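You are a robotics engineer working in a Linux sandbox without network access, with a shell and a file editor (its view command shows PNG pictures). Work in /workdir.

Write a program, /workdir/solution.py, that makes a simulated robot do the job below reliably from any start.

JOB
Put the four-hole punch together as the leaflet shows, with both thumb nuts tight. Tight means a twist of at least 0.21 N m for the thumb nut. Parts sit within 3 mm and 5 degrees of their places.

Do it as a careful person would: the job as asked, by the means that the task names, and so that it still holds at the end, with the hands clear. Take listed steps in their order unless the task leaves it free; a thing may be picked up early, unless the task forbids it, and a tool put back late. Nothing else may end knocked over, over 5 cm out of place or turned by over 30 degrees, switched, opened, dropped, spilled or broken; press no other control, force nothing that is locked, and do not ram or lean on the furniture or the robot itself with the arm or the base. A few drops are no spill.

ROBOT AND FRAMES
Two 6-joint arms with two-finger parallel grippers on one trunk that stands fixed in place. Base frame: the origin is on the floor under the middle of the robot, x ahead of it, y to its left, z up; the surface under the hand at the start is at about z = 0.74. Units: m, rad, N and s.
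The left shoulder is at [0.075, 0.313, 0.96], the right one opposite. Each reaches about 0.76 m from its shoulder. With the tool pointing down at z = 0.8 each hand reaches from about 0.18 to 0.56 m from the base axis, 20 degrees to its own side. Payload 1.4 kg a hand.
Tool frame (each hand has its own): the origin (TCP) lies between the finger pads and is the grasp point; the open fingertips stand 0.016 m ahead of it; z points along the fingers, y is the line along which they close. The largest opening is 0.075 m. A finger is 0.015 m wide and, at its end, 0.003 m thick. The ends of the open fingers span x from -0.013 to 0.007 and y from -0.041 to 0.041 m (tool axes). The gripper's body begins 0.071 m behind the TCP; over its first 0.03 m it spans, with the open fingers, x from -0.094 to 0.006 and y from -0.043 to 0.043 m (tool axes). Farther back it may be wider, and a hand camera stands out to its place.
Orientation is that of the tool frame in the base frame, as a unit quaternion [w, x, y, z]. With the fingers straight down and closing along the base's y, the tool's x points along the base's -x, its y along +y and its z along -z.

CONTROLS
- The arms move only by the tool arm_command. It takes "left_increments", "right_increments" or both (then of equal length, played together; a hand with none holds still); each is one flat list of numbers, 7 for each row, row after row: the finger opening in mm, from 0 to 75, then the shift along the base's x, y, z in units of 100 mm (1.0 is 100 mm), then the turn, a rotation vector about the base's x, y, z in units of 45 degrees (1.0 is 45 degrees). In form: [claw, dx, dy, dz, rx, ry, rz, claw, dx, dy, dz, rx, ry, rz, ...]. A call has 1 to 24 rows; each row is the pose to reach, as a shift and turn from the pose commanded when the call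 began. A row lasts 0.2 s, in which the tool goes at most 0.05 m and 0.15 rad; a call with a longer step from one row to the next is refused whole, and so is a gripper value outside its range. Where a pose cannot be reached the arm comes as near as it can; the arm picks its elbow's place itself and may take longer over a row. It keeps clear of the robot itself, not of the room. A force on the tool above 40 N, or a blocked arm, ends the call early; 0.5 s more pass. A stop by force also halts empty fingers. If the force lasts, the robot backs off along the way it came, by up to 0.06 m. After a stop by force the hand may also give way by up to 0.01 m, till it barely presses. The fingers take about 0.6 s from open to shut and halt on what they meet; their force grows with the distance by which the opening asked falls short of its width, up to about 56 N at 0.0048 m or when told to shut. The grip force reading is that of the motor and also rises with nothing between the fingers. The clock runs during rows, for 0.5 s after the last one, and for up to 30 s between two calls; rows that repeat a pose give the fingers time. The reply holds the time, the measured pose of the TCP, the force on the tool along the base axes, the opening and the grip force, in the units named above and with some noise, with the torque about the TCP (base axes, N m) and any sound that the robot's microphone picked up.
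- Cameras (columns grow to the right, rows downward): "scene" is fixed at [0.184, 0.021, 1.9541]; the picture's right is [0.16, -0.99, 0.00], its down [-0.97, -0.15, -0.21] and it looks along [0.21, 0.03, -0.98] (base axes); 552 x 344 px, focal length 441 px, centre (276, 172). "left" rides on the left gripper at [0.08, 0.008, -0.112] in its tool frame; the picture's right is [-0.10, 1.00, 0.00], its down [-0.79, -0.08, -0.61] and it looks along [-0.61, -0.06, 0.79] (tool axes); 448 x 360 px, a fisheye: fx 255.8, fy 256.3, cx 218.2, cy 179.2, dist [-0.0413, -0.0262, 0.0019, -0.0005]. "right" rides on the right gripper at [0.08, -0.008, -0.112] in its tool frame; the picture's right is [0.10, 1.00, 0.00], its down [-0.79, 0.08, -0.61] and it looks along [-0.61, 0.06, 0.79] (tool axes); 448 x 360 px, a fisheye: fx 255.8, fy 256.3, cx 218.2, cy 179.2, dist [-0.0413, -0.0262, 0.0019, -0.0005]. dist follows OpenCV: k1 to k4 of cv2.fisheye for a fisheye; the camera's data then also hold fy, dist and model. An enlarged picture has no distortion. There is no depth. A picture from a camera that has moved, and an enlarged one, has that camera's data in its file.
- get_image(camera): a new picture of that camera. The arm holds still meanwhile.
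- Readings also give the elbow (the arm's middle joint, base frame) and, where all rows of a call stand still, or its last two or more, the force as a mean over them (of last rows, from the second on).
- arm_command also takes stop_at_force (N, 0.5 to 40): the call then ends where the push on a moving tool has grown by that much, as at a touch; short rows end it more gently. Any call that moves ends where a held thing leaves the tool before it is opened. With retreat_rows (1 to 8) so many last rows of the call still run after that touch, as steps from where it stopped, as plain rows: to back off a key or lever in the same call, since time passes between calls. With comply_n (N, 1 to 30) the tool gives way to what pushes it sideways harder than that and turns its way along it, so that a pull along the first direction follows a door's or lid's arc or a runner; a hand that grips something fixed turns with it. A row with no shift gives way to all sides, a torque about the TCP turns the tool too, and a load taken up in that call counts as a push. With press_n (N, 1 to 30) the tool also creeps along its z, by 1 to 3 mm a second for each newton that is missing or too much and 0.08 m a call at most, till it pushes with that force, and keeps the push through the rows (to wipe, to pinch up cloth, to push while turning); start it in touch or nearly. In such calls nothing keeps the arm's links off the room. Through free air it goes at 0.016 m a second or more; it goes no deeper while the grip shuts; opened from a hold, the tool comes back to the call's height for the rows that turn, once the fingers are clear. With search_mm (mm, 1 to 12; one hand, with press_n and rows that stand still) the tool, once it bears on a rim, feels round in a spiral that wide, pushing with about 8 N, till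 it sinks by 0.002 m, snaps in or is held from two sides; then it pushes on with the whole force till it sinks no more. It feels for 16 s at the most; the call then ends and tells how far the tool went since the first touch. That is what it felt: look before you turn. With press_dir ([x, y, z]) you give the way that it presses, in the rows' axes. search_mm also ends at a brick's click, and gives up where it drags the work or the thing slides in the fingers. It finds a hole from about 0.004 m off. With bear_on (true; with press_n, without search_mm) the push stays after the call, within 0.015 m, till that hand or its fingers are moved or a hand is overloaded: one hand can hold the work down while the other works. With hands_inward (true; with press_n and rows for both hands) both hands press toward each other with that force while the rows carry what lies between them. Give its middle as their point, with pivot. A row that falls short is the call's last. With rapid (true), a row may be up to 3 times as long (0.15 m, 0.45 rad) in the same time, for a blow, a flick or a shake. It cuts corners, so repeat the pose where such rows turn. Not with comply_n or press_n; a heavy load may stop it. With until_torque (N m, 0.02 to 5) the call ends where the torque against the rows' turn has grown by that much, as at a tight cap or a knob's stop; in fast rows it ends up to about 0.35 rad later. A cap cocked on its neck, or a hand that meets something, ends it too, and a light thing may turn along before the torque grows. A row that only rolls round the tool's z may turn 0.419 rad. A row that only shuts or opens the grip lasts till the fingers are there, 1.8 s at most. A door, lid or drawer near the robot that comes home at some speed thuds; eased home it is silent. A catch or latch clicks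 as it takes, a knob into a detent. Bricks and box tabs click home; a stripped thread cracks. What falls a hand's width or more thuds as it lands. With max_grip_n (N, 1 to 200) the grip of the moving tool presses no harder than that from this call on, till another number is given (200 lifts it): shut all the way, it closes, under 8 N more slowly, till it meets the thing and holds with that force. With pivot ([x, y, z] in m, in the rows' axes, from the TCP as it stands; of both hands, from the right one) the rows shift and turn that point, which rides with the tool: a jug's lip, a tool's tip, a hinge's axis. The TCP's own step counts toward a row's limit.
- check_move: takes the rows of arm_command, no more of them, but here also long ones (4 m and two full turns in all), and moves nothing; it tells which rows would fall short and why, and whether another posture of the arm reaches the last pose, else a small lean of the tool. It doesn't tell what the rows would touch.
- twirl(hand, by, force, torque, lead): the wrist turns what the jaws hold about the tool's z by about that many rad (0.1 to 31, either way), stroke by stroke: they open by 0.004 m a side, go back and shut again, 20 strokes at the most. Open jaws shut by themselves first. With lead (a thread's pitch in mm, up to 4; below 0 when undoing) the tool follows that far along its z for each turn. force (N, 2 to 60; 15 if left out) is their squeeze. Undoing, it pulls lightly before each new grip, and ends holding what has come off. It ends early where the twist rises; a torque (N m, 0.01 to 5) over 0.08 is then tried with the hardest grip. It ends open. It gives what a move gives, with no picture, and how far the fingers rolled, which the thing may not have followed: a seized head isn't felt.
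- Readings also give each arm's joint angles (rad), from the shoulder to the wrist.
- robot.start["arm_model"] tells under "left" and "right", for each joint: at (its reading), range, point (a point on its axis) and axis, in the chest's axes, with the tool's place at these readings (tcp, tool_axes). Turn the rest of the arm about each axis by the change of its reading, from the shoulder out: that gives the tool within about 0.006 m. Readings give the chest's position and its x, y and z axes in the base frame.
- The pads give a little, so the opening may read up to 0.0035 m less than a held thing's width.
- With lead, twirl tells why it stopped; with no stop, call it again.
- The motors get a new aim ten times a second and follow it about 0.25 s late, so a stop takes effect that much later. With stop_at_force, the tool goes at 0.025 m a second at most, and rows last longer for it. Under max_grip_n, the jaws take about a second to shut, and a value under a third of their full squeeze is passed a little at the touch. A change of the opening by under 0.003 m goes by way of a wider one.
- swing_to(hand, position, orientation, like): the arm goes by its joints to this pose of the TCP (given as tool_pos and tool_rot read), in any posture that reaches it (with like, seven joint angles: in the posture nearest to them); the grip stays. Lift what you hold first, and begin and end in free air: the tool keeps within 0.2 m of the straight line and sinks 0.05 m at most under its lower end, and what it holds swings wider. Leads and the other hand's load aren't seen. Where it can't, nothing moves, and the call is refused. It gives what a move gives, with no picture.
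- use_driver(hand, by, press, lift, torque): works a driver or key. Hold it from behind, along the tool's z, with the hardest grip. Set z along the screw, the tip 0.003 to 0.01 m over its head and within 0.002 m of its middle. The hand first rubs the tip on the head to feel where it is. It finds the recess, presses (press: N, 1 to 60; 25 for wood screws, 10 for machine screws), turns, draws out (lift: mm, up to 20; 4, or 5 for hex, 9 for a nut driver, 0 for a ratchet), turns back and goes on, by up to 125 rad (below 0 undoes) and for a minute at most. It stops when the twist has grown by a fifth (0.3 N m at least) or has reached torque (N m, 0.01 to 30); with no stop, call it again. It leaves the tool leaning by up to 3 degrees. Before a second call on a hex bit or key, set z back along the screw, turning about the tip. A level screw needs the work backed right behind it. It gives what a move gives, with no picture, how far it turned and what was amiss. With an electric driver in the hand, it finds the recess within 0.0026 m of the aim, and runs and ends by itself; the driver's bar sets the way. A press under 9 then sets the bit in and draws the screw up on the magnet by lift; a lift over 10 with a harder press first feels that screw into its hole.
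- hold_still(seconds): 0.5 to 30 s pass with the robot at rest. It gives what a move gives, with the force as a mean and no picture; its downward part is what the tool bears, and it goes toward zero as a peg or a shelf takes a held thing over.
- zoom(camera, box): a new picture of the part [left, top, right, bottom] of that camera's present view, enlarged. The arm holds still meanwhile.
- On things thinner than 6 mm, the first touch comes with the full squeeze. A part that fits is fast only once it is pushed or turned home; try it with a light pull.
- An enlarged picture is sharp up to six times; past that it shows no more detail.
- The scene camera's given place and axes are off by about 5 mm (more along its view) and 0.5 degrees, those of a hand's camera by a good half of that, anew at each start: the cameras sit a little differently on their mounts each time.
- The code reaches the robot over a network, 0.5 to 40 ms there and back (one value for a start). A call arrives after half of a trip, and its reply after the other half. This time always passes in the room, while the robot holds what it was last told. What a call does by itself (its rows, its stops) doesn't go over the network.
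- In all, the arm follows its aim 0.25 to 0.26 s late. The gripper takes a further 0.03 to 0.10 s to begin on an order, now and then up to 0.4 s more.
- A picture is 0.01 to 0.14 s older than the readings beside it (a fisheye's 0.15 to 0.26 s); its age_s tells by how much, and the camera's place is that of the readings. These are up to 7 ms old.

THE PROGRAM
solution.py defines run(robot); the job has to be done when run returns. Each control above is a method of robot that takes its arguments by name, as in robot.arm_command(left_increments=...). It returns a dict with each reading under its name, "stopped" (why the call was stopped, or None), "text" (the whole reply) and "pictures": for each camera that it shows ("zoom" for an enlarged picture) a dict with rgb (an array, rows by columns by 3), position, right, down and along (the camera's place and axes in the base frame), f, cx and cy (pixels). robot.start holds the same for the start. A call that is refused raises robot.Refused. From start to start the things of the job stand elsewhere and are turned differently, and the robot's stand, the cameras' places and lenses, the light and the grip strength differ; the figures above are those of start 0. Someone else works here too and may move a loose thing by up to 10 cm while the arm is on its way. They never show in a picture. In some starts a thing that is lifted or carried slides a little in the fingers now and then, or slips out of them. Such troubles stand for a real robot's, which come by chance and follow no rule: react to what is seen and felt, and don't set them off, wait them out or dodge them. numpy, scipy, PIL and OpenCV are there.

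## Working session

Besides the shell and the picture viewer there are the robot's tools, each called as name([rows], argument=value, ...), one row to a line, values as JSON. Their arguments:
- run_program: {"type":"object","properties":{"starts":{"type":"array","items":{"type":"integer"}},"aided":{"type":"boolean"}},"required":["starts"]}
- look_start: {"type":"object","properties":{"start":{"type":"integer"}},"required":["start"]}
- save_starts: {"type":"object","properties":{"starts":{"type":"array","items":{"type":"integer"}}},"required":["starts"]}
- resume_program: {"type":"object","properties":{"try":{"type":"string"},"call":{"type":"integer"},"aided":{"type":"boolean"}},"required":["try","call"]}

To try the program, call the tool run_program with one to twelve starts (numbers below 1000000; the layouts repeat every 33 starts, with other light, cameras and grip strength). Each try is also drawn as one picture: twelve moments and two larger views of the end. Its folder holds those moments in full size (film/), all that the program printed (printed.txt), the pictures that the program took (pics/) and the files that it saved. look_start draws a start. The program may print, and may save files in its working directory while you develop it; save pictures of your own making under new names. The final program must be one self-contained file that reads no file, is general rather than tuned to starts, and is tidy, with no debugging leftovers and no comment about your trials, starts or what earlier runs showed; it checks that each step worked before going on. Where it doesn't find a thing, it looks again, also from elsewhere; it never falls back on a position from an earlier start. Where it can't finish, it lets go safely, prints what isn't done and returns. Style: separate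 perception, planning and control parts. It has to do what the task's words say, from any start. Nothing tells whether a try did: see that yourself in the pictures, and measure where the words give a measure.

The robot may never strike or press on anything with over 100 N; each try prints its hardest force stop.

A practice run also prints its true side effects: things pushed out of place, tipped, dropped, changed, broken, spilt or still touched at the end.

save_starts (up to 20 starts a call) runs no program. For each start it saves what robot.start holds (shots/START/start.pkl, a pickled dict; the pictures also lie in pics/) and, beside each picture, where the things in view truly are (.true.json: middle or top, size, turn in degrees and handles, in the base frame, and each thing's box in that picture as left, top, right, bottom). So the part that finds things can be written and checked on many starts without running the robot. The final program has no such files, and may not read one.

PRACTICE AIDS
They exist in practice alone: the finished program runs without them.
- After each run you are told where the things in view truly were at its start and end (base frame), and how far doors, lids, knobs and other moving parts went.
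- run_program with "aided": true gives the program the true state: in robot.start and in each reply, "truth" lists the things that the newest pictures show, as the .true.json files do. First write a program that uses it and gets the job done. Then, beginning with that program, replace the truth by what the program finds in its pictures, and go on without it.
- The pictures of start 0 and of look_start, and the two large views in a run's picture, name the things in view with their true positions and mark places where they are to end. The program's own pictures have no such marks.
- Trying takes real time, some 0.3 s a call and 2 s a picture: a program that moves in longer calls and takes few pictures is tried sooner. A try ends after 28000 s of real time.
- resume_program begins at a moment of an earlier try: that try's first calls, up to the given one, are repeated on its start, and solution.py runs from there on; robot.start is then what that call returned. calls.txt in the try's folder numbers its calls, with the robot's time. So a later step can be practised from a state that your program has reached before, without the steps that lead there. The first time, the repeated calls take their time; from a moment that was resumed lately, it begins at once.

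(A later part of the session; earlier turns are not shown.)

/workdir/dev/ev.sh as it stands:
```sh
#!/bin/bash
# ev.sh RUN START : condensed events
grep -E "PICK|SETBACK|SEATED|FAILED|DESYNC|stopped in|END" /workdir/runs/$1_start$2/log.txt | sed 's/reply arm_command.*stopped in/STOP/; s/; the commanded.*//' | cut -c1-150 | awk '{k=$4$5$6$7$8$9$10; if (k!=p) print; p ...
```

```bash
cd /workdir && ls runs | tail -15 && du -sh runs && wc -l src/*.py && dev/ev.sh 043 52 | head -150
```

```text
042_start29
042_start30
042_start31
043_start32
043_start33
043_start34
043_start41
043_start43
043_start44
043_start46
043_start49
043_start52
043_start55
043_start57
043_start61
4.2G	runs
   201 src/a_geometry.py
   320 src/b_shapes.py
   326 src/c_vision.py
   160 src/d_calib.py
   504 src/e_scene.py
   196 src/e_vclose.py
   379 src/f_plan.py
   243 src/g_arm.py
   186 src/h_scene.py
   487 src/i_handling.py
   187 src/j_nuts.py
   176 src/y_job.py
    18 src/z_run.py
  3383 total
   66   25  108 PICK die left [330.2  36.8 753.2] tilt 0 cost 1.6 pitch 0 elbow 1.40 final
  129   26  131 PICK die left [499.5 428.3 752.8] tilt 13 cost 2.7 pitch 28 elbow 1.32 final
  134   26  135 SETBACK the die lies differently
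  138   27  138 PICK die left [499.5 427.4 751.9] tilt 0 cost 3.0 pitch 8 elbow 1.10 final
  193   29  168 PICK die left [725.9 353.9 748.5] tilt 0 cost -14.3 pitch 45 elbow 0.43 rake
  224   31  184 PICK die left [689.5 330.7 748.5] tilt 0 cost 8.8 pitch 45 elbow 0.62 final
  325   32  232 SETBACK no die is within reach
  404   63  331 PICK die right [442. 154. 769.] tilt 85 cost 9.7 pitch 40 elbow 1.10 relay
  431   74  339 SETBACK the die lies differently
  450   74  344 PICK die left [437.4 139.8 767. ] tilt 49 cost 4.7 pitch 41 elbow 1.98 final
  462   83  352 SETBACK the die lies differently
  476   83  356 PICK die right [431.4  33.6 767.3] tilt 53 cost 10.3 pitch 37 elbow 0.64 final
  496   93  365 SETBACK the die lies differently
  516   93  370 PICK die left [435.2 -49.5 768.6] tilt 81 cost 10.3 pitch 33 elbow 1.23 final
  528   96  378 SETBACK the die lies differently
  540   98  382 PICK die right [ 494.3 -125.4  772.8] tilt 43 cost -21.5 pitch 5 elbow 1.01 rake
  552  101  390 SETBACK the die has gone from its place
  599  110  443 PICK die left [442.4 224.5 751.7] tilt 50 cost 8.8 pitch 46 elbow 1.87 final
  608  118  451 SETBACK the die lies differently
  619  119  454 PICK die left [421.9  91.6 751.4] tilt 53 cost -8.5 pitch 0 elbow 1.17 rake
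  628  123  462 SETBACK the die lies differently
  641  125  466 PICK die right [437.7  92.9 769.5] tilt 113 cost 17.2 pitch 45 elbow 1.16 relay
  656  131  475 SETBACK the die has gone from its place
  700  134  529 PICK die left [441.1 354.7 748.8] tilt 0 cost 4.7 pitch 30 elbow 1.79 final
  750  135  555 PICK paper bed left [483.3 291.7 749.2] tilt 0 cost 2.9 pitch 15 elbow 1.34 final
  815  137  591 PICK collar left [599.8 352.  746.2] tilt 0 cost 5.2 pitch 23 elbow 0.61 final
  872  139  618 PICK collar left [600.5 149.2 746.4] tilt 0 cost 7.8 pitch 38 elbow 1.03 final
  928  140  645 PICK guide bar right [ 494.7 -181.2  748. ] tilt 0 cost 4.8 pitch 30 elbow 1.69 final
  934  141  649 SETBACK the guide bar has gone from its place
  975  145  702 PICK guide bar left [440.9  53.6 760. ] tilt 27 cost -9.2 pitch 0 elbow 0.85 rake
 1006  145  714 PICK guide bar right [402.6  46.9 755.1] tilt 35 cost 50.5 pitch 0 elbow 0.82 rake
 1016  145  719 SETBACK the guide bar has gone from its place
 1063  147  774 PICK guide bar right [ 424.1 -200.8  757.5] tilt 3 cost 4.8 pitch 30 elbow 2.02 final
 1069  147  778 SETBACK the guide bar lies differently
 1073  148  781 PICK guide bar right [ 434.8 -208.   754.2] tilt 5 cost 8.9 pitch 32 elbow 2.02 final
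 1288  153  879 SETBACK the guide bar doesn't go into its seat
 1290  154  881 FAILED there is no room to put the guide bar down
 1300  155  887 END peak 340
```

```bash
cd /workdir && cat src/i_handling.py
```

```text
from h_scene import *  #DBG


# =============================================================================
# The job: taking a part up and fitting it
# =============================================================================

@dataclass(frozen=True)
class Step:
    """A step of the leaflet: where along the base its parts go, and how high their lower faces then lie.

    A part first meets its seat at the depth above that.  If it doesn't go over the studs, its seat is
    shallow, and it first touches a face beside it: so far along and across the punch, and so high.
    """

    kind: Kind
    spots: tuple
    level: float
    depth: float
    beside: tuple = ()

    def seat(self, base, spot):
        """A seat's pose, given the pose of the base."""
        return base @ shift([spot * MM, 0, self.level])


STEPS = (Step(DIE, HOLES, 11 * MM, 7 * MM, (13, 0, 7)),
         Step(BED, (0,), 18 * MM, 48 * MM),
         Step(COLLAR, STUDS, 28 * MM, 38 * MM),
         Step(GUIDE, (0,), 40 * MM, 26 * MM),
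         Step(NUT, STUDS, 56 * MM, 10 * MM),
         Step(SPRING, HOLES, 53 * MM, 3 * MM, (11, 0, 3)),
         Step(PIN, HOLES, 42 * MM, 11 * MM, (21, 0, 14)),
         Step(HANDLE, (0,), 85 * MM, 6 * MM, (0, 7, 6)))


class Missing(Setback):
    """A part isn't where it was thought to be."""


class Misfit(Setback):
    """The punch isn't where it was thought to be, or doesn't take a part."""


class Handling:
    """One arm's dealings with one part, from taking it up to letting it go."""

    def __init__(self, scene, arm, thing):
        self.scene, self.arm, self.thing, self.kind = scene, arm, thing, thing.kind
        self.others = scene.besides(thing)
        self.relief = Relief(self.others)
        self.held, self.jolts = None, arm.jolts

    @property
    def carried(self):
        """The held part where it now is."""
        return Thing(self.kind, self.arm.tool @ self.held.place)

    @property
    def holding(self):
        return self.arm.grip == 0 and -6 * MM < self.arm.opening - self.kind.width < 1.5 * MM

    def opening_at(self, tool):
        return opening_for(self.arm.model, self.relief, tool, self.kind)

    def approach(self, tool):
        """Look at the part on the way down to a tool pose, and return that pose for where the part truly is."""
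        arm, thing = self.arm, self.thing
        width = 75 * MM if self.kind.small else 0.4
        arm.travel(above(tool, 0.1), Relief(self.scene.things), grip=OPEN)
        shots = [arm.look(thing.middle, width)]
        hover = next(height for height in np.arange(HOVER, 0.11, 0.01) if height > 0.09 or Relief(
            self.scene.things).room(arm.model, above(tool, height)[None], OPEN)[0] > 2 * MM)
        arm.glide(above(tool, hover), 0.12)
        shots.append(arm.look(thing.middle, width))
        keep('pre', shots, kind=self.kind.name, place=thing.place)  #DBG
        place = (small_part_closely if self.kind.small else bar_closely)(views_of(shots), thing, self.others)
        show('pre', views_of(shots), [Thing(self.kind, thing.place if place is None else place)])  #DBG
        if place is None and self.scene.doubts(thing):
            return tool
        middle = thing.middle
        if place is None:
            if not (self.kind.small and self.look_around(tool)):
                raise Missing(f"the {self.kind.name} has gone from its place", thing)
            self.scene.vacated.append(middle)
        else:
            motion = place @ inverse(thing.place)
            log(' delta', twist_between(thing.place, place) * 1e3, truth_near(Thing(self.kind, place)))  #DBG
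            thing.place = place
            if np.linalg.norm(turn_vector(motion)) < 0.2 and np.linalg.norm(thing.middle - middle) < 12 * MM:
                return motion @ tool
        raise Setback(f"the {self.kind.name} lies differently")

    def look_around(self, tool):
        """Look for a small part that may have got a little way from a tool pose; True if it is found."""
        arm, thing = self.arm, self.thing
        arm.pause(1.0)
        shots = [arm.look(thing.middle, 0.2)]
        arm.glide(above(tool, 0.11))
        shots.append(arm.look(thing.middle, 0.24))
        keep('around', shots, kind=self.kind.name, place=thing.place, things=[(t.kind.name, t.place, t.seated) for t in self.others]); DBG['n'] += 1  #DBG
        for part in find_small_parts(shots, self.others, {self.kind: 1}, self.scene.chances()):
            log(' around', (part.middle - thing.middle) * 1e3, 'tilt %.0f' % np.degrees(part.tilt), truth_near(part))  #DBG
            thing.place = part.place
            return True
        return False

    def is_on_thread(self):
        """Whether the gripped part is a thumb nut that has already taken on its stud."""
        middle = carry(inverse(self.scene.base.place), self.carried.middle)
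        near = np.hypot(abs(middle[0]) - max(STUDS) * MM, middle[1]) < 30 * MM
        return self.kind is NUT and near and self.arm.is_held_back()

    def take(self, tool):
        """Grip the part and lift it; False if it is fast on its thread and is left there."""
        arm = self.arm
        opening = self.opening_at(tool)
        tool = self.approach(tool)
        arm.glide(above(tool, 25 * MM), settle=True, grip=opening)
        arm.land(tool, 0.05)
        arm.set_grip(0)
        log(' closed', arm.opening, arm.reading('gripper_force'), 'miss', twist_between(arm.tool, tool) * 1e3)  #DBG
        if not self.holding:
            raise Missing(f"the fingers missed the {self.kind.name}", self.thing)
        self.held = Thing(self.kind, inverse(arm.tool) @ self.thing.place)
        self.held.place[1, 3] -= self.held.bulk[1]
        if self.is_on_thread():
            self.let_go()
            return False
        arm.burden = self.kind.weight
        arm.rise(30 * MM)
        self.look_in_hand(first=True)
        return True

    def rake(self, stroke):
        """Draw the part along with the shut fingertips, and see how far it has come."""
        arm = self.arm
        tool = self.approach(stroke.tool)
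        arm.set_grip(0)
        arm.glide(above(tool, 15 * MM), settle=True)
        arm.land(tool, 0.03, stroke.press)
        log(' down', twist_between(arm.goal, arm.tool) * 1e3, arm.reading('wrist_force'), 'press', stroke.press)  #DBG
        arm.trace(shift(np.outer(np.linspace(0, 1, 21)[1:], stroke.way)) @ tool, -stroke.press * UP)
        log(' raked', stroke.way * 1e3, twist_between(arm.goal, arm.tool) * 1e3, arm.reading('wrist_force'))  #DBG
        self.thing.place = shift(stroke.way - 6 * MM * unit(stroke.way)) @ self.thing.place
        tool = shift(-3 * MM * unit(stroke.way)) @ arm.goal
        arm.land(raised(tool, 12 * MM))
        arm.rise(HOVER, grip=OPEN)
        if self.kind.small:
            self.look_around(tool)

    def look_in_hand(self, first=False):
        """See how the part sits in the fingers; a bar is seen too roughly to tell that it has moved a little."""
        if not self.holding:
            raise Setback(f"the {self.kind.name} has slipped from the fingers")
        width = 2.2 * max(self.kind.width, 0.6 * self.kind.shape.height) + 10 * MM if self.kind.small else 0.3
        shot = self.arm.look(self.carried.middle, width)
        keep('held', [shot], kind=self.kind.name, place=self.held.place)  #DBG
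        fit = pose_in_hand(shot, self.held)
        log(' held', self.held.middle * 1e3, twist_between(self.held.place, fit.place) * 1e3, '%.2f' % fit.share, truth_near(Thing(self.kind, shot.tool @ fit.place)))  #DBG
        moved = np.linalg.norm(main_axis(Thing(self.kind, fit.place)) - main_axis(self.held), axis=1).max()
        if fit.share > 0.4 and (first or self.kind.small or moved > 4 * MM):
            self.held.place = fit.place

    def tool_for(self, station):
        cost, tool = setting_down(self.arm.model, self.relief, self.held, station)
        if np.isinf(cost):
            raise Setback(f"the {self.kind.name} can't be put down as it is held")
        return tool

    def bring(self, tool):
        """Carry the part to a tool pose."""
        self.arm.travel(tool, self.relief, self.held, settle=not self.kind.small)
        if not self.kind.small:
            self.arm.balance()

    def let_go(self):
        self.thing.place, self.held = self.carried.place, None
        self.arm.release(self.opening_at(self.arm.goal))
        self.arm.rise(HOVER)

    def put_aside(self, station):
        """Set the part down on the table."""
        self.bring(raised(self.tool_for(station), 25 * MM))
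        self.look_in_hand()
        tool = self.tool_for(station)
        self.arm.glide(raised(tool, 8 * MM), settle=self.kind is PIN)
        self.arm.land(raised(tool, -3 * MM), 0.025, 1.0)
        self.let_go()
        self.thing.place = min(station.place @ symmetries(self.kind),
                               key=lambda place: np.linalg.norm(twist_between(place, self.thing.place)))

    def give_up(self):
        """Put the part on the table if it is still held, or leave it if it won't come; then lift the empty hand."""
        arm = self.arm
        if self.held and self.holding:
            if arm.jolts - self.jolts > 1 or self.is_on_thread():
                self.let_go()
                return
            arm.rise(max(0, TABLE + 95 * MM - self.carried.corners[:, 2].min()), 0.04)
            self.look_in_hand()
            station = Planner([arm.model], self.thing, self.others, self.scene.bare).way_out(arm.model, self.held)
            if station is None:
                raise Unfinished(f"there is no room to put the {self.kind.name} down")
            self.put_aside(station)
            return
        if self.held:
            log(' lost at', self.carried.middle * 1e3, 'from', self.thing.middle * 1e3, 'opening', arm.opening)  #DBG
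            self.thing.place, self.held = resting(self.carried, self.others), None
        arm.release(min(OPEN, max(arm.grip, self.kind.width + 8 * MM)))
        arm.rise(max(0, TABLE + 0.13 - arm.goal[2, 3]))


class Checking:
    """One arm looks at the punch, and at a part that belongs on one of its seats."""

    def __init__(self, scene, arm, thing, step, spot):
        self.scene, self.arm, self.thing, self.step, self.spot = scene, arm, thing, step, spot
        self.kind = step.kind
        self.punch = as_one([part for part in scene.punch if part is not thing])

    @property
    def seat(self):
        return self.step.seat(self.punch.place, self.spot)

    def look_at_punch(self, point, width, reach, hiding=(), with_parts=()):
        """See where the punch lies from here; return the shot, or None if the punch isn't seen."""
        shot = self.arm.look(point, width)
        keep('ref', [shot], kind=self.kind.name, place=self.punch.place, hiding=[(t.kind.name, t.place) for t in hiding], punch=[(t.kind.name, t.place) for t in self.scene.punch if t is not self.thing])  #DBG
        fit = locate_punch(shot.views(), as_one([self.punch, *with_parts]).shape, self.punch.place, reach, hiding)
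        show('ref', shot.views(), [Thing(self.punch.kind, fit.place)] + list(hiding), '%.2f' % fit.share)  #DBG
        log(' ref %.2f %.0f' % (fit.share, fit.length * 1e3), twist_between(self.seat, self.step.seat(fit.place, self.spot)) * 1e3)  #DBG
        if fit.share < 0.45:
            return None
        self.punch.place = fit.place
        return shot

    def view_from_here(self):
        """The views of the seat, with their cameras placed in the punch's frame.

        A view may show little of the punch but its long edges, so a small part helps to place it,
        and a bar on the studs helps to place it lengthwise.
        """
        part = Thing(self.kind, self.seat)
        if self.kind.small:
            shot = self.look_at_punch(part.middle, 0.14, 7 * MM, with_parts=[part])
        else:
            shot = self.look_at_punch(part.middle, 0.4, 7 * MM, hiding=[part])
        if not shot:
            return []
        if not (self.kind.small or self.step.beside):
            whole = as_one([self.punch, Thing(self.kind, self.seat)])
            fit = locate_punch(shot.views(), whole.shape, whole.place, 3 * MM)
            slide = carry(inverse(whole.place), fit.place[:3, 3])[0] * (fit.share > 0.55)
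            log(' lengthwise %.2f %.1f' % (fit.share, slide * 1e3))  #DBG
            self.punch.place = self.punch.place @ shift([slide, 0, 0])
        return [view.moved(inverse(self.punch.place)) for view in shot.views()]

    def next_lookout(self, views):
        eyes = [carry(self.punch.place, view.eye) for view in views]
        return lookout(self.arm.model, Relief(self.scene.things), self.arm.goal, Thing(self.kind, self.seat),
                       self.seat[:3, 1], eyes)

    def part_in(self, views):
        """The part as the views show it in the punch's frame, whether it sits, and how well it is seen."""
        seated = Thing(self.kind, self.step.seat(pose(), self.spot))
        heights = np.arange(-28 * MM if self.kind is PIN else 0, self.step.depth + 3 * MM, 2 * MM)
        fit = on_or_off_seat(views, seated, [Thing(self.punch.kind, pose())], heights)
        part = Thing(self.kind, fit.place)
        dump('done%04d' % (DBG['n'] + 1), dict(views=[(v.rgb, v.focal, v.centre, v.camera, v.masked) for v in views], kind=self.kind.name, spot=self.spot, punch=[(t.kind.name, inverse(self.scene.base.place) @ t.place) for t in self.scene.punch if t is not self.thing], truth=DBG['robot'].truth)); n = show('done', views, [part], '%.2f' % fit.share)  #DBG
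        log(' done', self.kind.name, n, len(views), '%.2f' % fit.share, twist_between(seated.place, fit.place) * 1e3, sits_like(part, seated), truth_near(Thing(self.kind, self.punch.place @ fit.place)))  #DBG
        return part, sits_like(part, seated), fit.share

    def check(self, views):
        """Make sure that the part lies on its seat, by views from two sides, and from a third if in doubt."""
        part, sits, share = None, False, 0.0
        for _ in range(3):
            cost, tool = self.next_lookout(views)
            if np.isfinite(cost):
                self.arm.travel(tool, Relief(self.scene.things), grip=OPEN)
                views = views + self.view_from_here()
            if len(views) > 1:
                part, sits, share = self.part_in(views)
                if len(views) > 2 or (sits and share > 0.57):
                    break
        if not views:
            raise Misfit("the punch isn't seen")
        if share < 0.4:
            raise Missing(f"the {self.kind.name} isn't seen on its seat", self.thing)
        if sits:
            return
        self.thing.place = self.punch.place @ part.place
        raise Setback(f"the {self.kind.name} doesn't sit right")


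class Fitting(Checking):
    """Brings a held part onto its seat."""

    # For each try: by how much the aim lies farther from the camera, and the radius, push and drag of the rubbing.
    TRIES = ((0, 5 * MM, 3.0, 1.5), (2 * MM, 6 * MM, 3.5, 2.2), (-2 * MM, 4 * MM, 3.0, 0.8),
             (-3 * MM, 8 * MM, 3.5, 2.0), (3 * MM, 7 * MM, 4.5, 3.5))
    HANDLE_TRIES = tuple((farther * MM, 4 * MM, 3.0, 1.5) for farther in (-1.5, 2.5, -5.5, 6.5, -9.5, 0, 11, -14, -3))
    PLAY = 1.5 * MM
    SPRING_TOP = 37 * MM

    def __init__(self, handling, step, spot):
        super().__init__(handling.scene, handling.arm, handling.thing, step, spot)
        self.handling = handling
        self.on_studs = not step.beside

    @property
    def clear(self):
        """The height over the seat at which the part is clear of everything."""
        return self.SPRING_TOP + 6 * MM if self.kind is PIN else self.step.depth

    @property
    def inside(self):
        """The height over the seat below which the part has surely found its way in."""
        return self.step.depth - 8 * MM if self.on_studs else 0.6 * self.step.depth

    @property
    def sight_line(self):
        return unit(self.seat[:3, 3] - (self.arm.goal @ self.arm.model.mount)[:3, 3])

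    @property
    def away(self):
        """The level direction away from the camera; for a bar, along its length."""
        along = self.seat[:3, 0] * np.sign(self.seat[:3, 0] @ self.sight_line)
        return unit(self.sight_line * [1, 1, 0]) if self.kind.small else along

    def find_punch(self, point, width):
        """Look for the punch with the part in hand, more widely if need be."""
        for scale in (1, 2):
            if self.look_at_punch(point, scale * width, scale * 7 * MM, [self.handling.carried]):
                return
            self.arm.pause(1.0)
        raise Misfit("the punch isn't seen")

    def seated_pose(self, now):
        """The part's pose on its seat that takes the least turn from a present one."""
        if not self.kind.small:
            return min(self.seat @ symmetries(self.kind), key=lambda place: np.abs(twist_between(place, now)).sum())
        flipped = now[2, 2] < 0
        upright = rotation_onto(now[:3, 2], -UP if flipped else UP) @ now[:3, :3]
        return pose(upright, self.seat[:3, 3] + flipped * self.kind.shape.height * UP)

    def tool(self):
        """The tool pose that puts the part on its seat."""
        held = self.handling.held.place
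        return self.seated_pose(self.arm.goal @ held) @ inverse(held)

    def heights(self, part):
        """How far the part's two ends are above its seat, in the order of the studs."""
        ends = part.shape.middle + np.outer(STUDS, [not self.kind.small, 0, 0]) * MM
        ends = carry(inverse(self.seat) @ part.place, ends)
        return ends[ends[:, 0].argsort(), 2] - part.shape.middle[2]

    def gaps(self):
        """How far the held part's ends still are above its seat; a bar may have swung in the fingers."""
        if not (self.kind.small and self.handling.holding):
            self.handling.look_in_hand()
        log('  gap', self.heights(self.handling.carried) * 1e3, rel(self.arm, self.tool(), self.handling.held), self.arm.reading('wrist_force'))  #DBG
        return self.heights(self.handling.carried)

    def to_one_side(self, tool, along, across):
        """A tool pose shifted along and across the punch, to the side with more room; inward if both have it."""
        ways = np.outer([-1, 1] if self.spot > 0 else [1, -1], self.seat[:3, :2] @ [along, across])
        return roomiest(self.arm.model, self.handling.relief, shift(ways) @ tool, self.handling.held)

    def arrive(self):
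        """Bring the part over its seat; a bar, which would hide it, stops beside it first."""
        handling, seat = self.handling, self.seat
        hover = raised(handling.tool_for(Station(seat)), self.clear + 20 * MM)
        if self.kind.small:
            handling.bring(hover)
            return
        aside = self.to_one_side(hover, 0, 0.1)
        handling.bring(aside)
        self.find_punch(seat[:3, 3] + 0.1 * (aside - hover)[:3, 3], 0.3)
        self.arm.glide(raised(self.tool(), self.clear + 15 * MM), 0.12)

    def line_up(self):
        """See how the part is held and where its seat is; a bar hides too much for more than a small correction."""
        self.handling.look_in_hand()
        point, before = self.seat[:3, 3] + self.step.depth * UP, self.punch.place
        if self.kind.small:
            self.find_punch(point, 0.16)
        elif self.kind is GUIDE:
            self.look_at_punch(point, 0.3, 2 * MM, [self.handling.carried])
            if np.linalg.norm((self.punch.place - before)[:3, 3]) > 3 * MM:
                self.punch.place = before

    def beside_seat(self):
        """The tool pose at which the part would touch a face beside its seat, and that face's height."""
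        along, across, height = np.multiply(self.step.beside, MM)
        return self.to_one_side(raised(self.tool(), height), along, across), height

    def sound(self):
        """Touch the face beside the seat with the part, and put the seat where that shows it to be.

        A single picture errs mostly along its line of sight, so the seat moves partly along that.
        """
        arm, (touch, height) = self.arm, self.beside_seat()
        above = max(self.clear, height) - height + 9 * MM
        arm.follow(np.concatenate([line(arm.goal, raised(touch, above)),
                                   line(raised(touch, above), raised(touch, 8 * MM))]), 0.08)
        for beyond in (6 * MM, 11 * MM, 15 * MM):
            arm.land(raised(touch, -beyond), 0.025)
            misses = self.gaps() - height
            if misses.mean() > 3.5 * MM - beyond:
                break
        else:
            raise Misfit(f"the {self.kind.name} finds nothing beside its seat")
        arm.glide(raised(touch, misses.mean() + above))
        ray = self.sight_line
        slide = (misses.mean() + self.PLAY) * ray[2] / (ray[2] ** 2 + 0.8) * ray[:2] * self.kind.small
        log('  sound', misses * 1e3, 'ray', ray * 100, 'slide', slide * 1e3)  #DBG
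        lean = np.clip(-np.diff(misses)[0] / np.ptp(STUDS) / MM, -0.015, 0.015) * self.seat[:3, 1]
        motion = twisted(self.seat, np.r_[lean, slide, misses.mean()]) @ inverse(self.seat)
        self.punch.place = motion @ self.punch.place

    def below(self, height):
        """The tool pose straight under or over the present one that has the part so high over its seat."""
        tool, held = self.tool(), self.handling.held
        drift = self.handling.carried.middle - carry(tool @ held.place, held.shape.middle)
        return shift(np.r_[0.8 * drift[:2], height]) @ tool

    def sink(self):
        """Follow the part down for as long as it goes, and return the heights of its ends.

        Where it catches on the way down its studs, it is in turn rubbed lightly and wiggled ever more widely.
        """
        gaps, stalls, stuck = self.gaps(), 0, 0
        stride = 16 * MM if self.kind.small else 9 * MM
        lowest = -9 * MM if self.kind is PIN else -3 * MM
        while lowest + 5 * MM < (top := gaps.max()) < self.step.depth - 3 * MM:
            if stuck % 2:
                self.arm.feel(self.below(gaps.mean()), self.handling.carried.middle, 3 * MM, 1.0, 2.0,
                              0 if self.kind.small else 0.015, rows=23)
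            goal = self.below(max(top - stride, lowest))
            if self.on_studs:
                self.arm.wiggle(goal, (2 + 0.8 * stuck) * MM, 0.5, 23 if stuck else 0)
            else:
                self.arm.land(goal, 0.03, 0.5)
            gaps = self.gaps()
            stuck = stuck + 1 if top - gaps.max() < 3 * MM else 0
            stalls += stuck > 0
            if stuck and not (self.on_studs and 5 * MM < gaps.max() < self.inside and stalls < 8 and stuck < 5):
                break
        return gaps

    def find_way_in(self, farther, radius, press, drag):
        """Lower the part, and rub it about if it doesn't drop in at once; True once it is in its seat."""
        arm, depth = self.arm, self.step.depth
        home = shift(farther * self.away) @ self.tool()
        arm.glide(raised(home, self.clear + 6 * MM), settle=True)
        log('  settled', rel(arm, self.tool(), self.handling.held))  #DBG
        if self.kind is PIN:
            radius *= 0.6
            arm.land(raised(home, self.SPRING_TOP - 7 * MM), 0.02)
            if self.gaps().max() > self.SPRING_TOP - 3.5 * MM:
                return False
        arm.land(raised(home, depth - 7 * MM), 0.025, 0.5)
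        gaps = self.sink()
        if (top := gaps.max()) > self.inside:
            touch = raised(home, np.clip(top, depth - 6 * MM, depth + 6 * MM) if self.on_studs else depth)
            arm.feel(touch, self.handling.carried.middle, radius, press, drag, 0 if self.kind.small else 0.03)
            arm.land(self.below(min(top, depth + 6 * MM) - 7 * MM), 0.02, 0.5)
            gaps = self.sink()
        if self.kind is PIN and gaps.mean() < -5.5 * MM:
            raise Misfit("the pin finds no spring to rest on")
        return gaps.mean() < (6.5 * MM if self.on_studs else self.inside)

    def fit(self):
        for attempt, way in enumerate(self.HANDLE_TRIES if self.kind is HANDLE else self.TRIES):
            afresh = attempt == 0 if self.kind.small else attempt % 3 == 0
            if afresh:
                self.arrive()
            self.line_up()
            if not self.on_studs and (afresh or self.kind.small):
                self.sound()
            if self.find_way_in(*way):
                self.handling.let_go()
                return
            self.arm.glide(self.below(self.clear + 20 * MM))
        self.arm.model.failures.append(self.tool())
        raise Misfit(f"the {self.kind.name} doesn't go into its seat")
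```

```bash
cd /workdir && cat src/f_plan.py
```

```text
from e_scene import *  #DBG


# =============================================================================
# Planning: room for the hand, grasps, moves and routes
# =============================================================================

OPEN = 75 * MM
HOVER = 45 * MM
HAND_OUTLINE = np.vstack([Gripper.finger_skin(OPEN)[::3], Gripper.BODY.skin[::5], Gripper.BODY.pieces[0]])


def trunk_gap(read):
    """How far the open hand stays in front of the trunk at each tool pose, as the robot reckons it."""
    flat = read.reshape(-1, 4, 4)
    gaps = np.full(len(flat), 1.0)
    near = np.flatnonzero(flat[:, 0, 3] < 0.4)
    x, y, z = np.moveaxis(flat[near, :3, :3] @ HAND_OUTLINE.T + flat[near, :3, 3:], 1, 0)
    (_, front), (_, side), (bottom, top) = TRUNK.shape.boxes[0]
    level = (np.abs(y) < side + 12 * MM) & (z > TABLE + bottom - 12 * MM) & (z < TABLE + top + 12 * MM)
    gaps[near] = np.where(level, x - front, 1.0).min(1)
    return gaps.reshape(read.shape[:-2])


def above(tools, height):
    """Tool poses raised by a height; fingertips that are close to the trunk also move away from it."""
    short = TRUNK.shape.boxes[0, 0, 1] + 35 * MM - tools[..., 0, :] @ np.r_[Gripper.TIP, 1]
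    return shift(np.multiply.outer(np.clip(short, 0, 0.6 * height), [1, 0, 0]) + height * UP) @ tools


def strain(model, tools):
    """A cost for how near each tool pose takes the arm to its limits, and the hand to the trunk.

    The limits hold both for the posture that is commanded and for the one that the arm truly takes.
    """
    kinematics, posture, true = model.kinematics, model.posture(tools), model.kinematics.backward(tools)
    spare = np.minimum(kinematics.spare(posture) - 0.03, kinematics.spare(true) + 0.01)
    spare[..., 2] = np.minimum(spare[..., 2], (posture[..., 2] - kinematics.LEAST_ELBOW + 0.04) / 3)
    costs = np.where((spare > 0).all(-1), (0.1 / np.maximum(spare, 0.004)).sum(-1) ** 1.5 / 3, np.inf)
    beyond_reach = np.linalg.norm((kinematics.forward(true) - tools)[..., :3, 3], axis=-1)
    costs += np.interp(true[..., 2], [0, 0.3, 0.5], [10, 2, 0]) + 2 * beyond_reach / MM
    return costs + np.interp(trunk_gap(kinematics.forward(posture)) / MM, [4, 12, 22], [20, 4, 0], left=np.inf)


def ill_luck(model, tools):
    """A cost for tool poses that are like those at which this arm has failed."""
    costs = np.zeros(len(tools))
    for failed in model.failures:
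        twists = twist_between(failed, tools) / np.repeat([0.5, 30 * MM], 3)
        costs += 5 * np.exp(-np.square(twists).sum(1))
    return costs


def rate(model, relief, tools, kind):
    """The cost of gripping or letting go of a part at each tool pose; infinite where that can't be done."""
    flat = tools.reshape(-1, 4, 4)
    costs = np.full(len(flat), np.inf)
    some = np.flatnonzero(flat[:, 2, 2] < -0.15)
    if len(some):
        costs[some] = strain(model, flat[some]) + 0.3 * strain(model, above(flat[some], HOVER))
    some = np.flatnonzero(np.isfinite(costs))
    for first in range(0, len(some), 300):
        batch = some[first:first + 300]
        room = relief.room(model, flat[batch], kind.width + 4 * MM)
        costs[batch] += np.interp(room / MM, [0, 2, 4, 6, 10], [12, 4, 1.5, 0.6, 0], left=np.inf)
        costs[batch] += 6 * relief.blocks_view(model, flat[batch], HOVER) + ill_luck(model, flat[batch])
        costs[batch] += 0.3 * strain(model, above(flat[batch], 1.5 * HOVER)).clip(0, 20)
    return costs.reshape(tools.shape[:-2])


def awkwardness(tools, ratings, kind):
    """A cost for fitting a part with a leaning hand, and for having little room to turn a nut."""
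    lean = angle_between(tools[..., :3, 2], -UP)
    if kind is not NUT:
        return (lean / 0.3) ** 2
    share = np.isfinite(ratings).mean(1, keepdims=True)
    return np.where(lean < 0.7, (lean / 0.1) ** 2 + 30 * (lean > 0.3) + 40 * (0.55 - share).clip(0), np.inf)


def opening_for(model, relief, tool, kind):
    """An opening that shares the room at a tool pose between the fingers' insides and outsides."""
    return min(OPEN, kind.width + 5 * MM + max(0, relief.room(model, tool[None], kind.width + 4 * MM)[0]))


@cache
def symmetries(kind):
    """The motions that leave a part looking the same."""
    middle = shift(kind.shape.middle)
    if not kind.small:
        return middle @ pose(about(2, np.pi * np.arange(1 + kind.reversible))) @ inverse(middle)
    spins = pose(about(2, np.radians(np.arange(0, 360, 12))))
    flip = middle @ pose(about(0, np.pi)) @ inverse(middle)
    return np.concatenate([spins, flip @ spins]) if kind.reversible else spins


SLANT_STEP = np.radians(7.5)


@cache
def grasps(kind):
    """Tool poses in a part's frame, in the order of their slant about the closing line, and a cost for each.

    One slant is the steepest at which the camera clears the table beside a low part.
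    A pin whose head hides its shank from the hand's camera doesn't show how it leans.
    """
    count = 7 if not kind.small else 12 if kind.reversible else 24
    steps = np.arange(-count, count + 1)
    slants = np.where((np.abs(steps) == 7) & (kind is not PIN), np.radians(48.5) * np.sign(steps), steps * SLANT_STEP)
    poses, costs = [], []
    offsets = [0] if kind.small else np.array([0, -15, 15, -30, 30]) * MM
    for yaw, offset in itertools.product([0] if kind.small else [0, np.pi], offsets):
        for slant in slants:
            rotation = tool_rotation(yaw, slant)
            sine, cosine = abs(np.sin(slant)), abs(np.cos(slant))
            pad = 16 * MM - (5.5 - 6.5 * cosine) / sine * MM if kind.small and sine > 0.75 else 9 * MM
            corners = (np.array([(-7 * MM, 0, 16 * MM - pad), (6 * MM, 0, 16 * MM - pad)]) @ rotation.T)[:, 2]
            upright = abs(slant) < np.pi / 2 + 0.01
            height = kind.grip - corners.min() if upright else kind.shape.height - 2.5 * MM - corners.max()
            poses.append(pose(rotation, [offset, kind.shape.middle[1], height]) @ shift([0, 0, -pad]))
            end_on = kind is PIN and angle_between(carry(poses[-1], Gripper.EYE) - kind.grip * UP, UP) < 0.27
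            costs.append(min(slant ** 2, 1.5) + (offset / (12 * MM)) ** 2 + 25 * end_on)
    return np.array(poses), np.array(costs)


@dataclass
class Station:
    """A pose at which a part is taken up or put down, and by how much it may lean when let go."""

    place: np.ndarray
    slack: float = 0.0
    final: bool = False


@dataclass
class Move:
    """One arm takes a part up at a tool pose and brings it to a station."""

    model: ArmModel
    tool: np.ndarray
    station: Station
    cost: float


@dataclass
class Stroke:
    """One arm draws a part along with its fingertips, from a tool pose, by a way and with a downward push."""

    model: ArmModel
    tool: np.ndarray
    way: np.ndarray
    press: float
    cost: float


class Planner:
    """Finds the cheapest way to bring a part to one of its places, by way of the table if need be."""

    RELAY_COST = 5.0

    def __init__(self, models, thing, others, bare):
        self.models, self.thing, self.kind = models, thing, thing.kind
        self.relief = Relief(others)
        self.bare = bare
        self.grasps, self.grasp_costs = grasps(self.kind)
        self._ratings = {}
        self.start = Station(thing.place)

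    def tools(self, station):
        return station.place @ symmetries(self.kind)[:, None] @ self.grasps

    def ratings(self, station):
        """The cost for each arm, symmetry and grasp at a station."""
        key = station.place.tobytes()
        if key not in self._ratings:
            tools = self.tools(station)
            self._ratings[key] = np.array([rate(model, self.relief, tools, self.kind) for model in self.models])
            if station.final:
                self._ratings[key] = 2 * self._ratings[key] + awkwardness(tools, self._ratings[key], self.kind)
        return self._ratings[key]

    def taking(self, station):
        return self.ratings(station).min(1) + self.grasp_costs

    def leaving(self, station):
        costs = self.ratings(station).min(1)
        steps = np.arange(-int(station.slack / SLANT_STEP), int(station.slack / SLANT_STEP) + 1)
        return ndimage.grey_erosion(costs, structure=-2.0 * steps[None] ** 2, mode="nearest")

    def free_spots(self, radius, most):
        """Well spread points on the bare table, around the middle, with that much free room."""
        chart = self.relief.chart
        taken = (self.relief.layers[0].reshape(chart.shape) > TABLE + MM) | ~self.bare
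        room = cv2.distanceTransform(np.uint8(~taken), cv2.DIST_L2, 3).ravel() * chart.cell
        cells = np.flatnonzero(room > radius)
        points = chart.point(cells)
        merit = np.minimum(room[cells], radius + 30 * MM) - 0.12 * np.linalg.norm(points - [0.35, 0], axis=1)
        spots = []
        while len(spots) < most and np.isfinite(merit).any():
            spots.append(points[merit.argmax()])
            merit[np.linalg.norm(points - spots[-1], axis=1) < 70 * MM] = -np.inf
        return spots

    def standing_relays(self):
        slack = {PIN: 0, SPRING: SLANT_STEP}.get(self.kind, 2 * SLANT_STEP)
        return [Station(on_table(*spot, 0), slack + 1e-6) for spot in self.free_spots(35 * MM, 24)]

    def lying_relays(self):
        lean = pose(about(1, np.radians(82 if self.kind is PIN else 90))) @ shift(-self.kind.shape.middle)
        lean = raised(lean, -carry(lean, self.kind.shape.corners)[:, 2].min())
        return [Station(on_table(*spot, yaw) @ lean, 3 * SLANT_STEP + 1e-6)
                for spot in self.free_spots(55 * MM, 6) for yaw in np.arange(6) * np.pi / 3]

    def bar_relays(self):
        places = on_table(*grid(np.arange(0.24, 0.6, 0.015), np.arange(-0.3, 0.31, 0.03),
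                                np.radians(np.arange(0, 180 if self.kind.reversible else 360, 15))).T)
        skin = self.kind.shape.skin[self.kind.shape.skin[:, 2] == 0]
        places = places[self.relief.depths(places, skin)[4] < MM]
        ends = self.relief.chart.pixels(rotate(places[:, None], self.kind.shape.bounds) + places[:, None, :3, 3])
        ends = np.clip(ends.round().astype(int), 0, np.array(self.bare.shape[::-1]) - 1)
        places = places[self.bare[ends[..., 1], ends[..., 0]].all(1)]
        return [Station(place) for place in places[::1 + len(places) // 120]]

    def cheapest(self, goals, relays):
        start, stations = self.start, relays + goals
        taking = np.array([self.taking(station) for station in [start] + relays])
        leaving = np.array([self.leaving(station) for station in stations])
        moves = (taking[:, None] + leaving[None]).min((2, 3))
        to_go = np.r_[np.full(len(relays), np.inf), np.zeros(len(goals))]
        for _ in range(3):
            to_go[:len(relays)] = (moves[1:] + to_go).min(1) + self.RELAY_COST * (3 if self.kind is PIN else 1)
        best = (moves[0] + to_go).argmin()
        arm, grasp = np.unravel_index((taking[0] + leaving[best]).argmin(), leaving[best].shape)
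        tool = self.tools(start)[self.ratings(start)[arm, :, grasp].argmin(), grasp]
        return Move(self.models[arm], tool, stations[best], moves[0, best] + to_go[best])

    def first_move(self, goals):
        """The first move on the cheapest way to a goal; None if there is no way."""
        relays = []
        move = self.cheapest(goals, relays)
        for more, tolerable in self.relay_choices():
            if move.cost > tolerable and np.isfinite(self.taking(self.start)).any():
                relays += more()
                move = self.cheapest(goals, relays)
        return move if np.isfinite(move.cost) else None

    def relay_choices(self):
        """Ways to put the part down in between, each with the cost from which it is worth a thought."""
        return ((self.standing_relays, 12), (self.lying_relays, 40)) if self.kind.small else ((self.bar_relays, 14),)

    def way_out(self, model, held):
        """The handiest station on the table for a part that is held at a pose in the tool frame."""
        for more, _ in self.relay_choices():
            stations = more()
            costs = [setting_down(model, self.relief, held, station)[0] + 0.1 * rank * self.kind.small
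                     for rank, station in enumerate(stations)]
            if np.isfinite(costs).any():
                return stations[np.argmin(costs)]
        return None

    def rakes(self, yaw):
        """Tool poses from which the shut fingertips draw the part away from a yaw, with a push and a cost for each.

        The tips either reach behind the part, or press into a hole in its top.
        """
        middle, corners, ahead = self.thing.middle, self.thing.corners, about(2, yaw)[:, 0]
        pitches, rolls = np.radians(grid(np.r_[0:50:5, 50:66:2.5], [-90, -70, -60, -45, 0, 45, 60, 70, 90])).T
        rotations = tool_rotation(yaw, pitches) @ about(2, rolls)
        fingers = rotate(rotations[:, None], Gripper.finger_skin(0))
        lowest = fingers[..., 2:] < fingers[..., 2:].min(1, keepdims=True) + 0.1 * MM
        tips = (fingers * lowest).sum(1) / lowest.sum(1)
        holes = np.r_[middle[:2], corners[:, 2].max()][None] if self.kind.small else carry(
            self.thing.place, grid(np.multiply(HOLES[1:3], MM), [0], self.kind.shape.boxes[0, 2, 1:]))
        sunk = min(9 * MM, holes[0, 2] - corners[:, 2].min() - 3.5 * MM)
        beyond = ((corners - middle) @ ahead).max() + 5 * MM + sunk * np.tan(pitches)
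        points = [np.r_[middle[:2], holes[0, 2] - sunk] + np.outer(beyond, ahead) - tips]
        points += [hole - 2 * MM * UP + 1.5 * MM * ahead - tips for hole in holes]
        hole_is_up = len(self.kind.shape.rims) and abs(self.thing.place[2, 2]) > 0.9
        in_hole = np.repeat(np.arange(len(points)) > 0, len(pitches))
        costs = np.tile(pitches + (pitches / 0.55) ** 4, len(points)) + (2 if hole_is_up else 12) * in_hole
        costs += 6 * in_hole * np.tile(np.abs(np.abs(rolls) - 1.15), len(points))
        return pose(np.concatenate([rotations] * len(points)), np.vstack(points)), 2.0 * in_hole, costs

    def raking(self):
        """A stroke that draws a part which no grasp reaches to a better place; a bar is drawn across its length."""
        if self.taking(self.start).min() < 5:
            return None
        strokes = []
        across = yaw_of(self.thing.place) + np.array([-1, 1]) * np.pi / 2
        for yaw, model in itertools.product(np.radians(np.arange(0, 360, 10)) if self.kind.small else across, self.models):
            ways = np.outer([-45 * MM, -32 * MM, -20 * MM], about(2, yaw)[:, 0])
            ways = ways[self.relief.depths(shift(ways) @ self.start.place, self.kind.shape.skin)[0] < 3 * MM]
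            if not len(ways):
                continue
            way, (tools, pushes, costs) = ways[0], self.rakes(yaw)
            costs = costs + strain(model, tools) + strain(model, shift(way) @ tools) + ill_luck(model, tools)
            for part in (0, 0.5, 1) if np.isfinite(costs.min()) else ():
                costs[self.relief.room(model, shift(part * way) @ tools, 0) < 2 * MM] = np.inf
            if np.isfinite(costs.min()):
                to_go = min(self.taking(Station(shift(way) @ self.start.place)).min(), 60) - 500 * np.linalg.norm(way)
                best = costs.argmin()
                strokes.append(Stroke(model, tools[best], way, pushes[best], costs[best] + to_go))
        return min(strokes, key=lambda stroke: stroke.cost, default=None)


def setting_down(model, relief, held, station):
    """The cost and the best tool pose for putting a part, held at a pose in the tool frame, down at a station."""
    steps = np.arange(-int(station.slack / 0.04), int(station.slack / 0.04) + 1) * 0.04
    hinge = unit(held.place[1, :3])
    leans = pose(turn(np.outer(steps, hinge)))
    places = station.place @ symmetries(held.kind)[:, None] @ leans
    lowest = (places[..., 2, :3] @ held.shape.corners.T).min(-1) + places[..., 2, 3]
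    places = raised(places, carry(station.place, held.shape.corners)[:, 2].min() - lowest)
    tools = places @ inverse(held.place)
    costs = rate(model, relief, raised(tools, 5 * MM), held.kind) + 2 * (steps / SLANT_STEP) ** 2
    return costs.min(), tools.reshape(-1, 4, 4)[costs.argmin()]


def roomiest(model, relief, tools, load):
    """Of some tool poses, the first that has the most room for the arm, the hand and its load."""
    hand = relief.room(model, tools, load.kind.width)
    touching = relief.depths(raised(tools @ load.place, 8 * MM), load.shape.skin)[2] > 0
    costs = np.minimum(strain(model, tools), 50) + 100 * touching + 100 * (hand < 0) + 300 * (6 * MM - hand).clip(0)
    return tools[(costs + 0.5 * np.arange(len(tools))).argmin()]


def spun(tool, point, angles):
    """A pose turned about the upright through a point."""
    return shift(point) @ pose(about(2, angles)) @ shift(-point) @ tool


def widest_stroke(model, relief, tool, point, opening):
    """The first and last angle of the longest clockwise turn that the hand can make about a point.

    More strain is put up with where that turn would be short.
    """
    angles, first, last = np.radians(np.arange(360, -360, -5)), 0.0, 0.0
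    tools = spun(tool, point, angles)
    costs = np.where(relief.room(model, tools, opening) >= 0, strain(model, tools), np.inf)
    for tolerable in (4, 12):
        runs, count = ndimage.label(costs < costs.min() + tolerable)
        if count and first - last < np.pi:
            first, last = angles[runs == 1 + np.bincount(runs)[1:].argmax()][[0, -1]]
    return first, last


def lookout(model, relief, now, part, across, seen_from):
    """The cost and the best tool pose for a look at a part: from a new side, and if it can be, across the punch."""
    standoff = 55 * MM + part.shape.height / 2 if part.kind.small else 0.13
    rotations = tool_rotation(*grid(np.radians(np.arange(0, 360, 10)), np.radians([-10, 0, 10, 20, 30, 40])).T)
    tools = pose(rotations, part.middle) @ shift([0, 0, -standoff])
    rays = unit(part.middle - (tools @ model.mount)[:, :3, 3])
    costs = strain(model, tools) + 0.7 * np.abs(model.posture(tools) - model.posture(now)).max(1)
    costs += (3 if part.kind.small else 6) * (0.8 - np.abs(rays @ across)).clip(0)
    for eye in seen_from:
        costs += 100 * (0.5 - angle_between(rays, part.middle - eye)).clip(0)
    costs[relief.room(model, tools, OPEN) < 10 * MM] = np.inf
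    return costs.min(), tools[costs.argmin()]


def route(model, relief, start, end, points):
    """A dense path that takes the points, given in the tool frame, up over everything and down again."""
    first, last = model.kinematics.allowed(model.posture(np.array([start, end])))
    parts = np.linspace(0, 1, 50)[:, None]
    middle = (first + last) / 2
    tucked = np.r_[middle[0], 0.55, 1.25, 0.9, 0, middle[5]]
    options = []
    for pull in (0, 0.5, 1):
        path = model.from_posture(first + parts * (last - first) + pull * np.sin(np.pi * parts) * (tucked - middle))
        lowest = (path[:, 2, :3] @ points.T).min(1) + path[:, 2, 3]
        need = np.maximum(relief.depths(path, points)[-1] + 22 * MM, TABLE + 70 * MM - lowest).clip(0)
        lift = ndimage.uniform_filter1d(ndimage.maximum_filter1d(need, 15), 9)
        path = raised(path, lift)
        options.append((lift.max() + 0.04 * pull + 0.02 * np.isinf(strain(model, path)).sum(), len(options), path))
    path = min(options)[2]
    return np.concatenate([line(start, path[0]), path, line(path[-1], end)])


def line(start, end):
    return twisted(start, np.linspace(0, 1, 11)[1:, None] * twist_between(start, end))
```

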